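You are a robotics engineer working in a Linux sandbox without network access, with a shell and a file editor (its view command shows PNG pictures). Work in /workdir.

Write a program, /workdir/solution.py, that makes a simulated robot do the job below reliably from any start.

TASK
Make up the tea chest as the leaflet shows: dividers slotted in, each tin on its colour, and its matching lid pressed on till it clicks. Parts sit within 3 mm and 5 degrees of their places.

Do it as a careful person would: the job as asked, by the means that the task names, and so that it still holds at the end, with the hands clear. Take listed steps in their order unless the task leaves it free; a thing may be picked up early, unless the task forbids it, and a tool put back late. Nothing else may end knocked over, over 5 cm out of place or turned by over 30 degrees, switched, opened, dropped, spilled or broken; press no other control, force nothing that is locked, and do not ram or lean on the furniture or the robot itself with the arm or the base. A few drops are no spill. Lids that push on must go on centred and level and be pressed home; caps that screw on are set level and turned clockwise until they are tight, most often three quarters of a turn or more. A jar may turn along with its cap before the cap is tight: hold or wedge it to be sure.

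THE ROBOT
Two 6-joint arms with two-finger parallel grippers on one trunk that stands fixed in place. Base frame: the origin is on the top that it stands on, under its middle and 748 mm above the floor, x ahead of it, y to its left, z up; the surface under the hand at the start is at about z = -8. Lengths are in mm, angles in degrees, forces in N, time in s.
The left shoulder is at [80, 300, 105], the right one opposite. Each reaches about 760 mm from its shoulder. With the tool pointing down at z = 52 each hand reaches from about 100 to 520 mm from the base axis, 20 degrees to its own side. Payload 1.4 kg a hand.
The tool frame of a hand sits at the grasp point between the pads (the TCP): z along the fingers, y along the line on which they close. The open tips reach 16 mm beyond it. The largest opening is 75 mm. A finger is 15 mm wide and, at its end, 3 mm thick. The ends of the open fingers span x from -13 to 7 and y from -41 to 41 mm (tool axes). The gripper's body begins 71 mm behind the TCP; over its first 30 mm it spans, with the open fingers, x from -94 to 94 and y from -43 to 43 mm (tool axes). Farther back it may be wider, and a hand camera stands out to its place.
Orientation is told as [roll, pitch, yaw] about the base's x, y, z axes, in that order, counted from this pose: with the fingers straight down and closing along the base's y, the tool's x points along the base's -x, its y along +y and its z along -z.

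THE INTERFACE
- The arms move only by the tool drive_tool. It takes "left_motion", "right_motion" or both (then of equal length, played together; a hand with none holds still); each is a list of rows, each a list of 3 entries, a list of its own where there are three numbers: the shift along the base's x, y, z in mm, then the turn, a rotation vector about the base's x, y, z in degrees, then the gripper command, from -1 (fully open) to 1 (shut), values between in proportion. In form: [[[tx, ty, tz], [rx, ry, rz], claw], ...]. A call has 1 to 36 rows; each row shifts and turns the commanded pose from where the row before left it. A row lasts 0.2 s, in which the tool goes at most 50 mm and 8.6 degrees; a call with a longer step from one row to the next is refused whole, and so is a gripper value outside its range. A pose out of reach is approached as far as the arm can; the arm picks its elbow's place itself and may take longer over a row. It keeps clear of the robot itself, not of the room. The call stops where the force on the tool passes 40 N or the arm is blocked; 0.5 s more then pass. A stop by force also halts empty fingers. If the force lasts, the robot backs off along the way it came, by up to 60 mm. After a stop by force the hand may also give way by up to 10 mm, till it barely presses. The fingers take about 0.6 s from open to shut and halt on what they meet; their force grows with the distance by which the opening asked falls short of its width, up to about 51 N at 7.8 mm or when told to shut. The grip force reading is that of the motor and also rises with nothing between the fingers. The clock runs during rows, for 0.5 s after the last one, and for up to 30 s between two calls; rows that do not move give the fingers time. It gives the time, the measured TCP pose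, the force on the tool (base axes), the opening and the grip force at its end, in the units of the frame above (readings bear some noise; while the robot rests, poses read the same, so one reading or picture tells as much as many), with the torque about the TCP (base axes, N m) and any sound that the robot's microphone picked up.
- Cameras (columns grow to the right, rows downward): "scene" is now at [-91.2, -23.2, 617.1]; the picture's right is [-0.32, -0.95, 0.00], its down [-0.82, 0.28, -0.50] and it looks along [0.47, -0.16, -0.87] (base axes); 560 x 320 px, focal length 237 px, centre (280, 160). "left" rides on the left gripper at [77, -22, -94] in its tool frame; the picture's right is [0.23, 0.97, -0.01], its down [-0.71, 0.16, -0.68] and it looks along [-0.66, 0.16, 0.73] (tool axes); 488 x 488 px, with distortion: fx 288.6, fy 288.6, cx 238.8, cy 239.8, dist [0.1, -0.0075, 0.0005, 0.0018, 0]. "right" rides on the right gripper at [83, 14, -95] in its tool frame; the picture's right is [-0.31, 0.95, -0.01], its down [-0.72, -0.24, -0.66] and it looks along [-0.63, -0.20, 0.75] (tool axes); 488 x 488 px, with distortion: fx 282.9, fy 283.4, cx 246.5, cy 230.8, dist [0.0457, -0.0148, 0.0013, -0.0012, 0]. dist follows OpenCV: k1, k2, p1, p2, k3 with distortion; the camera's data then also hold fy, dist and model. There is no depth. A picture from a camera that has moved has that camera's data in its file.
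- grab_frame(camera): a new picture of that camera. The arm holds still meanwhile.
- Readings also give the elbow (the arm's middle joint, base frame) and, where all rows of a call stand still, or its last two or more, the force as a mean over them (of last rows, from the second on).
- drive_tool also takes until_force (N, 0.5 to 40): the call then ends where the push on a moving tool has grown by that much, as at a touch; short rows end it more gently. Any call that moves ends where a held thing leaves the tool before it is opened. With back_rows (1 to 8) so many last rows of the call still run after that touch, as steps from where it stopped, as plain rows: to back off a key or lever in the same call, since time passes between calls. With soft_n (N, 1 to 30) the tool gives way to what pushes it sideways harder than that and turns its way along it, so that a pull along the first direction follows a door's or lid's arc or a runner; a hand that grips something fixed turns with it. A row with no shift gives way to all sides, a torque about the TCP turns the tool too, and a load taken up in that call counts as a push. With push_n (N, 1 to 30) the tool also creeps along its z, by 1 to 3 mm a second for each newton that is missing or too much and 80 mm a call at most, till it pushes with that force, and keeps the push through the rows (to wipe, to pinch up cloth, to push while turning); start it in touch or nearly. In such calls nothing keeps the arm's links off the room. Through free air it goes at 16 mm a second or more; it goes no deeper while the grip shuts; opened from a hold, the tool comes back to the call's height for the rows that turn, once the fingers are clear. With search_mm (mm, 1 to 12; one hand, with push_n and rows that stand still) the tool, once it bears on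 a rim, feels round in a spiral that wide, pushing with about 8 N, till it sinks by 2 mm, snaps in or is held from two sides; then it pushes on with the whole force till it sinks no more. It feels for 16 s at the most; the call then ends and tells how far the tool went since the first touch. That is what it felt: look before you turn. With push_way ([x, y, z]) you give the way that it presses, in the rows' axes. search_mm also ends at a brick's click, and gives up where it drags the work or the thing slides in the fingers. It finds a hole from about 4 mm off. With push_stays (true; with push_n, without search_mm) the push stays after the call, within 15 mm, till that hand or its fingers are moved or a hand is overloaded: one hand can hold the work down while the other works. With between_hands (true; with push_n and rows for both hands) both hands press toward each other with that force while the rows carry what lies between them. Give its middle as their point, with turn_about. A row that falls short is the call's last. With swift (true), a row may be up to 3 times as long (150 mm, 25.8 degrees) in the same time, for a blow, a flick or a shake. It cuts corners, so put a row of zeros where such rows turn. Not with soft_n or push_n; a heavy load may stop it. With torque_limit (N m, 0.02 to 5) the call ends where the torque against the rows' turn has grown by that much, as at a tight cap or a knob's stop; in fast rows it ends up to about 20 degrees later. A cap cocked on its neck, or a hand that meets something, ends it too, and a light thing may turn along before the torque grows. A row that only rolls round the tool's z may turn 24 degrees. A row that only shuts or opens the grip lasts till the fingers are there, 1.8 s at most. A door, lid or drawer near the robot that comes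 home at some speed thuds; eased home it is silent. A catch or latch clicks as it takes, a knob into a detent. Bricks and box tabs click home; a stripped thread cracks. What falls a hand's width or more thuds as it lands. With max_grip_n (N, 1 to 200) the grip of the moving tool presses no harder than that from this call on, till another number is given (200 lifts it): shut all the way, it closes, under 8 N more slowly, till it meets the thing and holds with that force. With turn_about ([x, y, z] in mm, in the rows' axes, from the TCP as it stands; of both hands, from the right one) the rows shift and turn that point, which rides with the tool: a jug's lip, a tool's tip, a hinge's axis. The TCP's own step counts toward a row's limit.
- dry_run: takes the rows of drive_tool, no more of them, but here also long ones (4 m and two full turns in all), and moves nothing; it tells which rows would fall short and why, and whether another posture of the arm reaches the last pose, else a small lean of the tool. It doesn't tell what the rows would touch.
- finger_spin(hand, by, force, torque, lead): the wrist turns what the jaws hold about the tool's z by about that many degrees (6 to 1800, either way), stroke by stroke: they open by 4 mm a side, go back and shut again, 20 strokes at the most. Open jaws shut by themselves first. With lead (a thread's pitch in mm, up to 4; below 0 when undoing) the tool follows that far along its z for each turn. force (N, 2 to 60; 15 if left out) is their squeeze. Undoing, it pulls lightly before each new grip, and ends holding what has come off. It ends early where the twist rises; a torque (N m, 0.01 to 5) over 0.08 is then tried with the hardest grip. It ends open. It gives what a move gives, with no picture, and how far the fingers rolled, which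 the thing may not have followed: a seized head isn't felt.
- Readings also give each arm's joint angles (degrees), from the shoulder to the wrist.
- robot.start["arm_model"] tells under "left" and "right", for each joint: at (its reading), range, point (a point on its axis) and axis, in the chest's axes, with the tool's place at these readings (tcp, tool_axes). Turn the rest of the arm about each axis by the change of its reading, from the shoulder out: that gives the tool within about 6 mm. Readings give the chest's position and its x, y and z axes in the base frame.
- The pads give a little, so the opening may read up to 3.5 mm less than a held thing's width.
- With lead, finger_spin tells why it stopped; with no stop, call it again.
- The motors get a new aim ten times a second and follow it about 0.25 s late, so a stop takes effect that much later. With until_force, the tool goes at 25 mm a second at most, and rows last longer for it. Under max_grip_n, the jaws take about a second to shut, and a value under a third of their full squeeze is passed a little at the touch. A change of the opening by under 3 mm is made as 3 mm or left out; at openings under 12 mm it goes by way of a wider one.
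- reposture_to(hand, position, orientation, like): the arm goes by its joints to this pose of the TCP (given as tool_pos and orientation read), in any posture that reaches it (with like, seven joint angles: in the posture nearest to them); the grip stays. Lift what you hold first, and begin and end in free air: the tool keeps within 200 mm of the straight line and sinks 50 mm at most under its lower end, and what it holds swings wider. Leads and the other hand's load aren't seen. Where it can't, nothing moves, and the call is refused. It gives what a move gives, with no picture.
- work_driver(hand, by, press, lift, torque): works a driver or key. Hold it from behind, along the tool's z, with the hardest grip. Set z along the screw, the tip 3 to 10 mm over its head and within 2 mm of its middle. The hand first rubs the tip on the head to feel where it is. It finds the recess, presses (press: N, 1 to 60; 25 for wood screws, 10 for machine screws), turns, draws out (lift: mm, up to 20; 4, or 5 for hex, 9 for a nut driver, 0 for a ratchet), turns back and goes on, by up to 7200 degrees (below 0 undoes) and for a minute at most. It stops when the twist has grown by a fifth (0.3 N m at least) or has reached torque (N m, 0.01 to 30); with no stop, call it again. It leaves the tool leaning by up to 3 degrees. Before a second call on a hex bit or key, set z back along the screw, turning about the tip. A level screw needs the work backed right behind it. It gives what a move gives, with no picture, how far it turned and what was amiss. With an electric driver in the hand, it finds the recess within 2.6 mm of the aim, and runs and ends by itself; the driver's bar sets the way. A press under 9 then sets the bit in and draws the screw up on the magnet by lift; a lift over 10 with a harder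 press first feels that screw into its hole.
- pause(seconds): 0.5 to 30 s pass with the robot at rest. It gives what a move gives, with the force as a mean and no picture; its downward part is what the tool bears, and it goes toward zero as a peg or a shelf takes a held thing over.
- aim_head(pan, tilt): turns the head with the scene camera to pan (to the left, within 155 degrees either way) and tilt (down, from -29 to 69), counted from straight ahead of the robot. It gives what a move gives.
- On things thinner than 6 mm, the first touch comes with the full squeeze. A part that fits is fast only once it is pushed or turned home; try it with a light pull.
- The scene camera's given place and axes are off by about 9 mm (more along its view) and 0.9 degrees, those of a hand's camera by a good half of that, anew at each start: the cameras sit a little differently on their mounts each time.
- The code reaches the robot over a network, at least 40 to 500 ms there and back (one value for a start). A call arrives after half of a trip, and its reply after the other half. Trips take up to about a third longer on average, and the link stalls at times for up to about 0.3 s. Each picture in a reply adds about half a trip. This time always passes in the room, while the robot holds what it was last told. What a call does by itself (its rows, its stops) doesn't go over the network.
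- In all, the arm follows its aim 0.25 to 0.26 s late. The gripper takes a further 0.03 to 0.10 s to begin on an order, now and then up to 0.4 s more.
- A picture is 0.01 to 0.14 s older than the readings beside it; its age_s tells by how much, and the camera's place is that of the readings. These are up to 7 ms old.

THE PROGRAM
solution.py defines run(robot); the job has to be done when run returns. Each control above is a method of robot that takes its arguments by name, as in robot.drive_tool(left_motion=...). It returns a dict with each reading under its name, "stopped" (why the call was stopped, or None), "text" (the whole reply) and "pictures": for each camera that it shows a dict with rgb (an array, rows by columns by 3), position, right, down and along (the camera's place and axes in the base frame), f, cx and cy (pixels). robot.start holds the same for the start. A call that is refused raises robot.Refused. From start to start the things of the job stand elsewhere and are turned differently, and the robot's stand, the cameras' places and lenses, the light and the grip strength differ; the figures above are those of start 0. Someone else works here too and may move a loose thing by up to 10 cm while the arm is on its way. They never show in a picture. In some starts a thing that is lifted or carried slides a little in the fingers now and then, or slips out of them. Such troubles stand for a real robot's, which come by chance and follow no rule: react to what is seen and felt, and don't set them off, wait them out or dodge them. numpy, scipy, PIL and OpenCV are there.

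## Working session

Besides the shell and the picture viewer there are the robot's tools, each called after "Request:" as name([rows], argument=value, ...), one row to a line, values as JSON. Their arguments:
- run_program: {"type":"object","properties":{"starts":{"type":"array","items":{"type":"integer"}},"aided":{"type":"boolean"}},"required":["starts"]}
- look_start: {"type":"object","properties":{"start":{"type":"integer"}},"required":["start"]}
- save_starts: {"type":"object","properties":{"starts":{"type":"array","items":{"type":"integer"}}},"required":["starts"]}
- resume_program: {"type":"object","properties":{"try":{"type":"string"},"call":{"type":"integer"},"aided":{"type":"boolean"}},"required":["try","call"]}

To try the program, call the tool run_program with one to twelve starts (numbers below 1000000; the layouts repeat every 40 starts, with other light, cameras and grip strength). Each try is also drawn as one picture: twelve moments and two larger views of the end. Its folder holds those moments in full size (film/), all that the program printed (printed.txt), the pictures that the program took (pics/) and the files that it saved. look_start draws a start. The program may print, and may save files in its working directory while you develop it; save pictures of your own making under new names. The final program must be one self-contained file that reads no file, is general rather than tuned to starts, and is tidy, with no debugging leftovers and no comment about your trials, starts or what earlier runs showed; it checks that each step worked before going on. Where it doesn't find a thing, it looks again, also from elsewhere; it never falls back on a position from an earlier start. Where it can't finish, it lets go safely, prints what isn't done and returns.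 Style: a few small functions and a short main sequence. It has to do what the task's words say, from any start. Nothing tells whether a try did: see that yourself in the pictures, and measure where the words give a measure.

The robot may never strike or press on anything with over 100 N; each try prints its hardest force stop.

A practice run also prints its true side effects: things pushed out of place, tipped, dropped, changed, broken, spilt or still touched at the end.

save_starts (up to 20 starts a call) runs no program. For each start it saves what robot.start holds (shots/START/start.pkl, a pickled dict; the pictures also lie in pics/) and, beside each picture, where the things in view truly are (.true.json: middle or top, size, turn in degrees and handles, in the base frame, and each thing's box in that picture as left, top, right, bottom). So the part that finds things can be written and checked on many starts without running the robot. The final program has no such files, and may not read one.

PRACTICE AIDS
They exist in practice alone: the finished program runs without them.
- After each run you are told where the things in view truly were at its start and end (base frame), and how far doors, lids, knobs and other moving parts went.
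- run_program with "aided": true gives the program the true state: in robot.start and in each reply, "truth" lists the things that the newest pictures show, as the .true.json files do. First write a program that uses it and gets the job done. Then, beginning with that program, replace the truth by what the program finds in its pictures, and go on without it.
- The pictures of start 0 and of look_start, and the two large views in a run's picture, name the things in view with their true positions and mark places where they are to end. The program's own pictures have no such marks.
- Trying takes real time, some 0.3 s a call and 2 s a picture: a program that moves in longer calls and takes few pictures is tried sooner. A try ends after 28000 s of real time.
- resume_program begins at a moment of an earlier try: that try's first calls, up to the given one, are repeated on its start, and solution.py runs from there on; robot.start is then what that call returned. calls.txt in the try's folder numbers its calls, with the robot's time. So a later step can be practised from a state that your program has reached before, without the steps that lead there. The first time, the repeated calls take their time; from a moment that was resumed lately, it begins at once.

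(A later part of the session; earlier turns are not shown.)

```bash
cd /workdir/src; wc -l s[1-9]_*.py dbg.py; cat s1_geo.py s2_vis.py s3_parts.py
```

```text
  217 s1_geo.py
  186 s2_vis.py
  131 s3_parts.py
  237 s4_find.py
  197 s5_arm.py
  294 s6_room.py
  122 s7_plan.py
  287 s8_job.py
   93 dbg.py
 1764 total
"""Makes up the tea chest: slots the dividers in, sets each tin on its colour and presses its lid on.

The head camera finds the parts. The hand cameras fit edge models of the chest and of the parts to their pictures,
which calibrates the arms and guides every grasp and every insertion. Lengths are in mm, angles in radians."""
import copy
import itertools

import cv2
import numpy as np
from scipy.optimize import least_squares, linear_sum_assignment
from scipy.spatial.transform import Rotation

DEGREE = np.pi / 180
UP = np.array([0.0, 0.0, 1.0])
DOWN = np.diag([-1.0, 1.0, -1.0])
RANDOM = np.random.default_rng(0)


class Setback(Exception):
    """A step did not work out; the job goes on from a fresh look."""


# ---------------------------------------------------------------- geometry

def turn(vector):
    return Rotation.from_rotvec(np.reshape(vector, (-1, 3))).as_matrix().reshape(np.shape(vector) + (3,))


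def rotvec(axes):
    return Rotation.from_matrix(axes).as_rotvec()


def rx(angle):
    return turn(np.multiply.outer(angle, [1.0, 0.0, 0.0]))


def ry(angle):
    return turn(np.multiply.outer(angle, [0.0, 1.0, 0.0]))


def rz(angle):
    return turn(np.multiply.outer(angle, UP))


def frame(position=(0, 0, 0), axes=np.eye(3)):
    """A 4 x 4 pose, or a stack of them."""
    pose = np.zeros(np.broadcast_shapes(np.shape(position)[:-1], np.shape(axes)[:-2]) + (4, 4))
    pose[..., :3, :3], pose[..., :3, 3], pose[..., 3, 3] = axes, position, 1.0
    return pose


def move(pose, points):
    return np.asarray(points, float) @ pose[:3, :3].T + pose[:3, 3]


def undo(pose):
    return np.linalg.inv(pose)


def length(vector):
    return np.linalg.norm(vector, axis=-1)


def unit(vector):
    return vector / (length(vector)[..., None] + 1e-12)


def raised(pose, height):
    return frame(height * UP) @ pose


def nudged(pose, twist):
    """The pose shifted by twist[:3] and turned about its own origin by twist[3:]."""
    return frame(pose[:3, 3] + twist[:3], turn(twist[3:]) @ pose[:3, :3])


def offset(pose, goal):
    """The twist that nudges pose to goal."""
    return np.r_[goal[:3, 3] - pose[:3, 3], rotvec(goal[:3, :3] @ pose[:3, :3].T)]


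def lean(pose):
    return np.arccos(np.clip(pose[2, 2], -1, 1))


def lattice(*ranges):
    return np.stack(np.meshgrid(*ranges), -1).reshape(-1, len(ranges)).astype(float)


def block(low, high):
    """A solid is (whether it is round about its z, its pose, its half sizes)."""
    return False, frame(np.add(low, high) / 2), np.abs(np.subtract(high, low)) / 2


def drum(radius, low, high, x=0.0, y=0.0):
    return True, frame((x, y, (low + high) / 2)), np.array([radius, radius, (high - low) / 2])


def hidden(eye, points, solids, grow=0.0):
    """Which of the points lie behind one of the solids."""
    behind = np.zeros(len(points), bool)
    for is_round, pose, half in solids:
        half = half + grow
        start = (eye - pose[:3, 3]) @ pose[:3, :3]
        way = (points - eye) @ pose[:3, :3] + 1e-9
        enter, leave = (-np.sign(way) * half - start) / way, (np.sign(way) * half - start) / way
        if is_round:
            square = (way[:, :2] ** 2).sum(1)
            middle = -way[:, :2] @ start[:2] / square
            chord = np.sqrt(np.maximum(middle ** 2 - (start[:2] @ start[:2] - half[0] ** 2) / square, 0))
            enter[:, 0], leave[:, 0] = middle - chord, middle + chord
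        behind |= np.maximum(enter.max(1), 0) < np.minimum(leave.min(1), 1)
    return behind


def distance(points, solids, far=100.0):
    """How far each point is from the nearest solid, up to far; below zero inside."""
    nearest = np.full(points.shape[:-1], far, float)
    low, high = points.reshape(-1, 3).min(0, initial=1e9) - far, points.reshape(-1, 3).max(0, initial=-1e9) + far
    for is_round, pose, half in solids:
        extent = np.abs(pose[:3, :3]) @ half
        if (pose[:3, 3] + extent < low).any() or (pose[:3, 3] - extent > high).any():
            continue
        x, y, z = np.moveaxis(np.abs((points - pose[:3, 3]) @ pose[:3, :3]), -1, 0)
        beyond = np.array([np.hypot(x, y) - half[0], z - half[2]] if is_round else [x - half[0], y - half[1], z - half[2]])
        nearest = np.minimum(nearest, np.sqrt((np.maximum(beyond, 0) ** 2).sum(0)) + np.minimum(beyond.max(0), 0))
    return nearest


# ---------------------------------------------------------------- the robot's build

SIDE = {"left": 1.0, "right": -1.0}
UPPER_ARM, FOREARM, WRIST = 264.0, 252.24, 74.0
CRANK = np.array([44.0, 0.0, 166.3])
JOINT_LOW = np.array([-148, -88, 6, -74.2, -88, -118]) * DEGREE
JOINT_HIGH = np.array([148, 118, 161.2, 101.7, 88, 118]) * DEGREE
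FULL_OPENING = 75.0
# A finger from tip to root in the tool frame: z, x of its back edge, thickness. Its front is at FINGER_FRONT.
FINGER = np.array([[16, -4.9, 3.0], [-10.4, -29.8, 7.5], [-35, -50.7, 17.5], [-50, -65, 23.7], [-66, -95, 25]])
FINGER_FRONT = 6.3


def arm_base(hand):
    return np.array([60.0, 300.0 * SIDE[hand], 105.0])


def forward(hand, q):
    """Tool pose, joint places and joint axes for the joints (swing, shoulder, elbow, pitch, tilt, roll)."""
    swing = rz(q[..., 0])
    places = [arm_base(hand) + reach * swing[..., 0] for reach in (0.0, 20.0)]
    for joint, link_length in enumerate((UPPER_ARM, FOREARM, WRIST)):
        link = swing @ ry(q[..., 1:joint + 2].sum(-1))
        places.append(places[-1] + link[..., 2] * link_length)
    tool = link @ rx(q[..., 4]) @ rz(q[..., 5])
    axes = [swing[..., 2]] + [swing[..., 1]] * 3 + [link[..., 0], tool[..., 2]]
    return frame(places[-1] + tool @ CRANK, tool), np.stack(places + places[-1:], -2), np.stack(axes, -2)


def inverse(hand, tool):
    """The joints for a tool pose, elbow up; beyond reach the elbow comes out straight."""
    wrist = tool[..., :3, 3] - tool[..., :3, :3] @ CRANK - arm_base(hand)
    swing = np.arctan2(wrist[..., 1], wrist[..., 0])
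    axes = rz(-swing) @ tool[..., :3, :3]
    pitch = np.arctan2(axes[..., 0, 2], axes[..., 2, 2]) % (2 * np.pi)
    out, up = length(wrist[..., :2]) - 20 - WRIST * np.sin(pitch), wrist[..., 2] - WRIST * np.cos(pitch)
    elbow = np.arccos(np.clip((out ** 2 + up ** 2 - UPPER_ARM ** 2 - FOREARM ** 2) / (2 * UPPER_ARM * FOREARM), -1, 1))
    shoulder = np.arctan2(out, up) - np.arctan2(FOREARM * np.sin(elbow), UPPER_ARM + FOREARM * np.cos(elbow))
    tilt, roll = -np.arcsin(np.clip(axes[..., 1, 2], -1, 1)), np.arctan2(axes[..., 1, 0], axes[..., 1, 1])
    return np.stack([swing, shoulder, elbow, pitch - shoulder - elbow, tilt, roll], -1)


def jacobian(hand, q, point):
    """The twist of a point that rides on the tool, per turn of each joint."""
    _, places, axes = forward(hand, q)
    return np.hstack([np.cross(axes, point - places), axes]).T


def read_pose(reply, hand):
    axes = Rotation.from_euler("xyz", reply[hand + "_orientation"], degrees=True).as_matrix()
    return frame(reply[hand + "_tool_pos"], axes @ DOWN)


def read_joints(reply, hand):
    """The motor angles, sharpened by the tool position, which is given in finer steps."""
    angle, side = reply[hand + "_joint angles"], SIDE[hand]
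    q = DEGREE * np.array([-side * angle[0], angle[1], angle[3] - 13.76, angle[4] + 13.76,
                           side * (90 - angle[5]), -side * angle[6]])
    point = forward(hand, q)[0][:3, 3]
    lever = jacobian(hand, q, point)[:3]
    return q + lever.T @ np.linalg.solve(lever @ lever.T + 170.0 ** 2 * np.eye(3), reply[hand + "_tool_pos"] - point)


def finger_balls(opening):
    """Balls (x, y, z, radius) in the tool frame that stand for the fingers."""
    balls = []
    for z, count in ((14.4, 3), (8, 3), (0, 4), (-10, 4), (-22, 4), (-35, 4), (-50, 4)):
        back, thickness = (np.interp(-z, -FINGER[:, 0], FINGER[:, column]) for column in (1, 2))
        balls += [(x, side * (opening + thickness) / 2, z, thickness / 2) for side in (1, -1)
                  for x in np.linspace(back + thickness / 2, FINGER_FRONT - thickness / 2, count)]
    return np.array(balls)


def hand_balls(opening, camera):
    """Balls for the rest of the hand: finger carriages, body, camera and its bracket."""
    balls = [(x, side * (opening / 2 + 14), -71, 10) for x in (-3, -30, -58, -85) for side in (1, -1)]
    balls += [(x, y, -86, 16) for x in (-14, -44, -76) for y in (-34, 0, 34)]
    balls += [(-44, 0, z, 33) for z in (-110, -140, -170)]
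    return np.array(balls + [(*camera, 20), (45, camera[1] / 2, -106, 12), (10, 0, -112, 12)])


def link_balls(hand, q):
    """Balls for the arm's links in the base frame, as centres and radii."""
    _, places, axes = forward(hand, q)
    centres = [places[..., joint, :] + share * (places[..., joint + 1, :] - places[..., joint, :])
               for joint in (1, 2) for share in np.linspace(0, 1, 7)]
    centres += [places[..., 4, :] - reach * axes[..., 4, :] for reach in (0, 45)]
    return np.stack(centres, -2), np.array([45, 36, 33, 33, 36, 48, 55, 75, 70, 60, 50, 42, 42, 45, 42, 40])
from s1_geo import *  #DEV


# ---------------------------------------------------------------- pictures and edge models

class View:
    """A picture without lens distortion, with the pose of its camera and a mask of the usable pixels."""

    def __init__(self, picture):
        self.focal = np.array([picture["f"], picture.get("fy", picture["f"])])
        self.centre = np.array([picture["cx"], picture["cy"]]) - 0.5
        lens = np.array([[self.focal[0], 0, self.centre[0]], [0, self.focal[1], self.centre[1]], [0, 0, 1]])
        rows, columns = picture["rgb"].shape[:2]
        u, v = cv2.initUndistortRectifyMap(lens, np.array(picture.get("dist", np.zeros(5)), float), None, lens,
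                                           (columns, rows), cv2.CV_32FC1)
        self.rgb = cv2.remap(np.float32(picture["rgb"]) / 255, u, v, cv2.INTER_CUBIC,
                             borderMode=cv2.BORDER_REPLICATE).clip(0, 1)
        self.lab = cv2.GaussianBlur(cv2.cvtColor(self.rgb, cv2.COLOR_RGB2Lab), (0, 0), 0.6)
        self.usable = np.float32((u > 2) & (v > 2) & (u < columns - 3) & (v < rows - 3))
        axes = np.array([picture["right"], picture["down"], picture["along"]]).T
        self.pose = frame(picture["position"], turn(rotvec(axes)))

    @property
    def eye(self):
        return self.pose[:3, 3]

    def project(self, points):
        local = (points - self.eye) @ self.pose[:3, :3]
        return local[..., :2] / np.maximum(local[..., 2:], 1.0) * self.focal + self.centre

    def shows(self, points):
        return sample(self.usable, self.project(points)) > 0.99

    def hull(self, points):
        """A mask of the pixels that the convex hull of the points covers."""
        corners = cv2.convexHull(np.int32(self.project(points).clip(-9999, 9999).round()))
        return cv2.fillConvexPoly(np.zeros(self.usable.shape, np.uint8), corners, 1)

    def mask_solids(self, solids):
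        pixels = lattice(np.arange(0, self.usable.shape[1], 4), np.arange(0, self.usable.shape[0], 4)) + 1.5
        far = move(self.pose, 900 * np.c_[(pixels - self.centre) / self.focal, np.ones(len(pixels))])
        covered = np.uint8(hidden(self.eye, far, solids)).reshape(-1, (self.usable.shape[1] + 3) // 4)
        self.usable *= 1 - cv2.resize(covered, self.usable.shape[::-1], interpolation=cv2.INTER_NEAREST)

    def mask_own_hand(self, tool, opening):
        sections = [[(x, opening / 2 + y, z) for x in (back, FINGER_FRONT) for y in (0, thickness)]
                    for z, back, thickness in np.vstack([FINGER, [-85, -95, 27]])]
        parts = [np.array(a + b) * [1, side, 1] for a, b in zip(sections, sections[1:]) for side in (1, -1)]
        parts.append(np.array(list(itertools.product((-95, 6), (-55, 55), (-66, -140)))))
        covered = np.max([self.hull(move(tool, part)) for part in parts], 0)
        self.usable *= 1 - cv2.dilate(covered, np.ones((7, 7), np.uint8))


def sample(image, pixels):
    """Bilinear values of the image at pixels[..., (column, row)]; zero outside."""
    flat = np.float32(np.clip(pixels, -9, 9999)).reshape(-1, 2)
    padded = np.resize(flat, (len(flat) // 1024 + 1, 1024, 2))
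    values = cv2.remap(image, padded, None, cv2.INTER_LINEAR).reshape((-1,) + image.shape[2:])
    return values[:len(flat)].reshape(np.shape(pixels)[:-1] + image.shape[2:])


def line(start, end, step=2.0, sign=0):
    """Edge samples are rows of point, tangent and sign: 1 or -1 if it is brighter or darker on its right, else 0."""
    start, way = np.array(start, float), np.subtract(end, start)
    count = max(1, int(length(way) / step))
    return np.hstack([start + np.outer((np.arange(count) + 0.5) / count, way), np.tile([*unit(way), sign], (count, 1))])


def loop(corners, step=2.0, sign=0):
    return np.vstack([line(a, b, step, sign) for a, b in zip(corners, np.roll(corners, -1, 0))])


def oblong(half_x, half_y, z, step=3.0, x=0.0, sign=0):
    return loop([(x + a * half_x, b * half_y, z) for a, b in ((1, 1), (-1, 1), (-1, -1), (1, -1))], step, sign)


def ring(centre, radius, count=56, sign=0):
    angle = np.arange(count) * 2 * np.pi / count
    cos, sin, zero = np.cos(angle), np.sin(angle), np.zeros(count)
    return np.c_[centre + radius * np.c_[cos, sin, zero], -sin, cos, zero, zero + sign]


def flanks(eye, radius, low, high):
    """The two straight edges that a cylinder about z shows to the eye."""
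    bearing, spread = np.arctan2(eye[1], eye[0]), np.arccos(radius / max(length(eye[:2]), radius))
    return np.vstack([line(rz(a) @ [radius, 0, low], rz(a) @ [radius, 0, high]) for a in (bearing + spread, bearing - spread)])


def carried(pose, edges):
    return np.hstack([move(pose, edges[:, :3]), edges[:, 3:6] @ pose[:3, :3].T, edges[:, 6:]])


def finger_edges(opening):
    """The outline of both fingers as their camera sees it, in the tool frame."""
    path = np.array([[-50.7, 2.2, -35], [-29.6, 1, -10], [-4.9, -0.3, 16], [6.3, -0.3, 16],
                     [6.3, 2.9, 15.6], [6.3, 7.5, -10.4], [6.6, 23.7, -50]]) + [0, opening / 2, -2.3]
    return np.vstack([line(a * [1, side, 1], b * [1, side, 1]) for side in (1, -1) for a, b in zip(path, path[1:])])


def edge_normals(view, edges):
    along = unit(view.project(edges[:, :3] + 0.1 * edges[:, 3:6]) - view.project(edges[:, :3]))
    return np.c_[-along[:, 1], along[:, 0]]


def edge_peaks(view, edges, reach):
    """Looks across each edge sample, half a pixel at a time: places and strengths of the colour steps."""
    normal = edge_normals(view, edges)[:, None]
    steps = np.arange(-2 * reach - 2, 2 * reach + 3) / 2
    across = view.project(edges[:, :3])[:, None] + steps[:, None] * normal
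    profile = sum(sample(view.lab, across + normal[..., ::-1] * [k, -k]) for k in (-1.2, 0.0, 1.2)) / 3
    change = profile[:, 2:] - profile[:, :-2]
    slope = length(change) * (change[..., 0] * edges[:, 6:] >= 0)
    before, here, after = slope[:, :-2], slope[:, 1:-1], slope[:, 2:]
    usable = sample(view.usable, across[:, 2:-2]) > 0.99
    strength = here ** 2 / (here ** 2 + 2.0 ** 2) * ((here > before) & (here >= after) & usable)
    place = steps[2:-2] + np.clip(0.25 * (after - before) / np.maximum(2 * here - before - after, 1e-6), -0.25, 0.25)
    return place, strength, usable


def edge_shifts(view, edges, pivot):
    """How far each edge sample moves across itself, in pixels, for a twist about the pivot."""
    points, normal = edges[:, :3], edge_normals(view, edges)
    moved = view.project(points[:, None] + 0.1 * np.eye(3)) - view.project(points)[:, None]
    shift = (moved * normal[:, None]).sum(2) / 0.1
    return np.hstack([shift, np.cross(points - pivot, shift)])


def best_guess(view, edges, shifts, state, extent):
    """Searches about the state, this many standard deviations wide, for the best match of all edges at once."""
    spread = extent * length(shifts)
    reach = int(np.clip(3 * np.percentile(spread, 80), 5, 70))
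    _, strength, usable = edge_peaks(view, edges, reach)
    guesses = RANDOM.normal(size=(2500, len(state))) * np.linspace(0, 1.4, 2500)[:, None] ** 0.6 * extent
    for width in np.geomspace(np.clip(np.median(spread) / 3, 1.0, 5.0), 0.9, 6):
        kernel = np.exp(-0.5 * (np.arange(-int(5 * width), int(5 * width) + 1) / 2 / width) ** 2)
        padded = np.pad(strength ** (2 * width), ((0, 0), (len(kernel) // 2,) * 2))
        table = np.max([k * padded[:, i:i + strength.shape[1]] for i, k in enumerate(kernel)], 0)
        table = np.pad((table - table.mean(1, keepdims=True)) * usable, ((0, 0), (1, 1)))
        cells = np.clip(2 * (guesses @ shifts.T + reach) + 1.5, 0, table.shape[1] - 1).astype(int)
        score = table[np.arange(len(edges)), cells].mean(1) - 0.004 * ((state + guesses) ** 2).sum(1)
        best = guesses[np.argsort(-score)[:40]]
        blur = np.linalg.cholesky(undo(shifts.T @ shifts / len(edges) / (0.6 * width) ** 2 + 3 * np.eye(len(state))))
        guesses = np.vstack([best, np.repeat(best, 25, 0) + RANDOM.normal(size=(1000, len(state))) @ blur.T])
    return state + best[0]


def refine(view, outline, pose, doubt, state):
    """Draws the model's edges to the nearest ones in the picture; gives the state and the share of edges found."""
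    for width in (1.8, 1.3, 1.0, 0.8, 0.7):
        now = nudged(pose, doubt @ state)
        edges = outline(now)
        edges = edges[view.shows(edges[:, :3])]
        if len(edges) < 12:
            return state, 0.0
        place, strength, _ = edge_peaks(view, edges, int(2.5 * width) + 1)
        pull = strength * np.exp(-0.5 * (place / width) ** 2)
        error, weight = place[np.arange(len(edges)), pull.argmax(1)], pull.max(1)
        shifts = edge_shifts(view, edges, now[:3, 3]) @ doubt
        weighted = shifts.T * weight / width ** 2
        state = state + np.linalg.solve(weighted @ shifts + np.eye(len(state)), weighted @ error - state)
    return state, weight.mean() - 0.002 * state @ state


def fit(view, outline, pose, doubt, rounds=3, enough=0.75):
    """Moves a model till its edges lie on those in the picture; gives its pose and the share of edges found.

    outline(pose) gives the visible edge samples. The columns of doubt are twists of one standard deviation."""
    best, share = np.zeros(doubt.shape[1]), 0.0
    for attempt in range(rounds):
        state = best * (attempt % 4 != 3)
        now = nudged(pose, doubt @ state)
        edges = outline(now)
        edges = edges[(np.abs(view.project(edges[:, :3]) - view.centre) < view.centre + 20).all(1)]
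        if len(edges) < 12 or (attempt > 1 and share > enough):
            break
        edges = edges[::len(edges) // 350 + 1]
        state = best_guess(view, edges, edge_shifts(view, edges, now[:3, 3]) @ doubt, state, (1.0, 0.4, 0.7, 1.3)[attempt % 4])
        best, share = max((best, share), refine(view, outline, pose, doubt, state), key=lambda result: result[1])
    return nudged(pose, doubt @ best), share


def doubt_of(shift, degrees, lever=np.zeros(3), axes=np.eye(3)):
    """Twists for unknown shifts along the axes and turns about them; lever leads from the pivot to the model."""
    twists = np.kron(np.eye(2), axes)
    twists[:3, 3:] = np.cross(axes.T, lever).T
    return twists * np.r_[np.ones(3) * shift, np.ones(3) * degrees * DEGREE]
from s2_vis import *  #DEV


# ---------------------------------------------------------------- the kit
# Sizes are nominal; Thing.scale holds the measured size of this kit. The chest's frame lies in the middle of its
# floor, x to the back and y to the left. A part's frame lies in the middle of its foot, x along a divider.

PITCH, INNER_X, INNER_Y, WALL, RIM = 57.0, 54.9, 111.9, 7.05, 31.8
BOARD, TABLE, BOARD_X, BOARD_HALF = -6.0, -16.2, -54.0, (156.0, 368.0)
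DIVIDER_HALF, DIVIDER_HEIGHT, DIVIDER_THICK = {"long": 110.6, "short": 53.6}, 37.8, 4.7
TIN_RADIUS, TIN_BODY, TIN_HEIGHT, NECK_RADIUS, MOUTH_RADIUS = 20.7, 47.4, 56.6, 19.9, 18.6
LID_RADIUS, LID_HEIGHT, LID_SEAT = 21.5, 12.4, 47.9
CELLS = [(x * PITCH, y * PITCH) for x in (0.5, -0.5) for y in (-1.5, -0.5, 0.5, 1.5)]
DOTS = [np.array([x + 5.12, y, 0.0]) for x, y in CELLS]
CHEST_HULL = block((-INNER_X - WALL, -INNER_Y - WALL, BOARD), (INNER_X + WALL, INNER_Y + WALL, RIM))
RACK_FEET = [(-111, side * 79) for side in (1, -1)] + [(-159, y + side * 31) for y in (-138, 0, 138) for side in (1, -1)]


def chest_shape():
    outer_x, outer_y = INNER_X + WALL, INNER_Y + WALL
    solids = [block((-INNER_X, -INNER_Y, BOARD), (INNER_X, INNER_Y, 0))]
    edges = [oblong(INNER_X, INNER_Y, 0, sign=-1), oblong(INNER_X, INNER_Y, RIM), oblong(outer_x, outer_y, RIM),
             oblong(outer_x, outer_y, BOARD, 6.0, sign=1)]
    edges += [ring(dot, 12.18, 24) for dot in DOTS]
    for side in (1, -1):
        solids += [block((side * INNER_X, -outer_y, BOARD), (side * outer_x, outer_y, RIM)),
                   block((-outer_x, side * INNER_Y, BOARD), (outer_x, side * outer_y, RIM)),
                   block((-6.8, side * (INNER_Y - 4.8), 0), (6.8, side * (INNER_Y + 1), RIM + 0.2))]
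        solids += [block((side * (INNER_X - 4.8), y - 6.8, 0), (side * (INNER_X + 1), y + 6.8, RIM + 0.2))
                   for y in (-PITCH, 0, PITCH)]
        edges += [line((side * outer_x, y, BOARD), (side * outer_x, y, RIM)) for y in (outer_y, -outer_y)]
    return solids, np.vstack(edges)


def divider_shape(kind):
    end, top, half = DIVIDER_HALF[kind], DIVIDER_HEIGHT, DIVIDER_THICK / 2
    notch = [(-4.3, 0), (-2.8, 4), (-2.8, top / 2), (2.8, top / 2), (2.8, 4), (4.3, 0)]
    cuts, cut_side = ((-PITCH, 0, PITCH), top) if kind == "long" else ((0,), 0.0)
    face = [(-end, top), (-end, 0)] + [(cut + x, z) for cut in cuts for x, z in notch] + [(end, 0), (end, top)]
    face = [(x, abs(cut_side - z)) for x, z in face]
    edges = [loop([(x, y, z) for x, z in face]) for y in (half, -half)]
    edges += [line((x, -half, z), (x, half, z), 1.0) for x, z in face if abs(cut_side - z) != 4]
    limits = [-end] + [cut + side * 2.8 for cut in cuts for side in (-1, 1)] + [end]
    solids = [block((a, -half, 0), (b, half, top)) for a, b in zip(limits[::2], limits[1::2])]
    return solids + [block((-end, -half, top - cut_side), (end, half, top / 2))], np.vstack(edges)


def tin_shape():
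    edges = [ring(0 * UP, TIN_RADIUS), ring(TIN_BODY * UP, NECK_RADIUS + 0.3), ring(TIN_HEIGHT * UP, MOUTH_RADIUS, 80, 1)]
    return [drum(TIN_RADIUS, 0, TIN_BODY), drum(NECK_RADIUS, 0, TIN_HEIGHT)], np.vstack(edges)


def lid_shape():
    return [drum(LID_RADIUS, 0, LID_HEIGHT)], np.vstack([ring(z * UP, LID_RADIUS, 72) for z in (0, LID_HEIGHT)])


SHAPES = {"chest": chest_shape(), "long": divider_shape("long"), "short": divider_shape("short"),
          "tin": tin_shape(), "lid": lid_shape()}
ROUND = {"tin": (TIN_RADIUS, 0, TIN_BODY), "lid": (LID_RADIUS, 0, LID_HEIGHT)}
HEIGHT = {"chest": RIM, "long": DIVIDER_HEIGHT, "short": DIVIDER_HEIGHT, "tin": TIN_HEIGHT, "lid": LID_HEIGHT}


class Thing:
    """The chest or one of its parts, with its pose in the base frame."""
    scale = 1.0

    def __init__(self, kind, pose, score=0.0):
        self.kind, self.pose, self.score = kind, pose, score
        self.readings, self.sure = np.full(9, 1e-3), False

    @property
    def misfits(self):
        """How badly it matches each colour: readings holds their weighted sums and the sum of the weights."""
        return self.readings[:-1] / self.readings[-1]

    @property
    def height(self):
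        return HEIGHT[self.kind] * self.scale

    @property
    def width(self):
        return (2 * ROUND[self.kind][0] if self.kind in ROUND else DIVIDER_THICK) * self.scale

    @property
    def on_side(self):
        return bool(abs(self.pose[2, 2]) < 0.55)

    @property
    def middle(self):
        return move(self.pose, UP * self.height / 2)

    def at(self, points):
        return move(self.pose, np.multiply(points, self.scale))

    def local(self, points):
        return move(undo(self.pose), points) / self.scale

    def solids(self, shape=None):
        return [(is_round, self.pose @ frame(pose[:3, 3] * self.scale, pose[:3, :3]), half * self.scale)
                for is_round, pose, half in shape or SHAPES[self.kind][0]]

    def cloud(self):
        return self.at(SHAPES[self.kind][1][::3, :3])

    def edges(self, eye, screens=()):
        """The edge samples that show from the eye, past the thing itself and the screening solids."""
        solids, edges = SHAPES[self.kind]
        local_eye = self.local(eye)
        if self.kind in ROUND:
            edges = np.vstack([edges, flanks(local_eye, *ROUND[self.kind])])
        if self.kind == "tin" and local_eye[2] < TIN_HEIGHT + 0.2 * length(local_eye):
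            edges = np.vstack([edges, ring(TIN_HEIGHT * UP, NECK_RADIUS), flanks(local_eye, NECK_RADIUS, TIN_BODY, TIN_HEIGHT)])
        edges = edges[~hidden(local_eye, edges[:, :3], solids, -0.1)]
        edges = carried(self.pose, np.c_[edges[:, :3] * self.scale, edges[:, 3:]])
        return edges[~hidden(eye, edges[:, :3], screens, 0.3)]

    def posed(self, pose):
        twin = copy.copy(self)
        twin.pose = pose
        return twin

    def fitted(self, view, doubt, screens=(), rounds=3):
        """A copy of the thing where the picture shows it, scored by the share of its edges that were found."""
        pose, share = fit(view, lambda guess: self.posed(guess).edges(view.eye, screens), self.pose, doubt, rounds)
        found = self.posed(pose)
        found.score = share
        return found


def solids_of(things):
    return [solid for thing in things for solid in thing.solids()]
```

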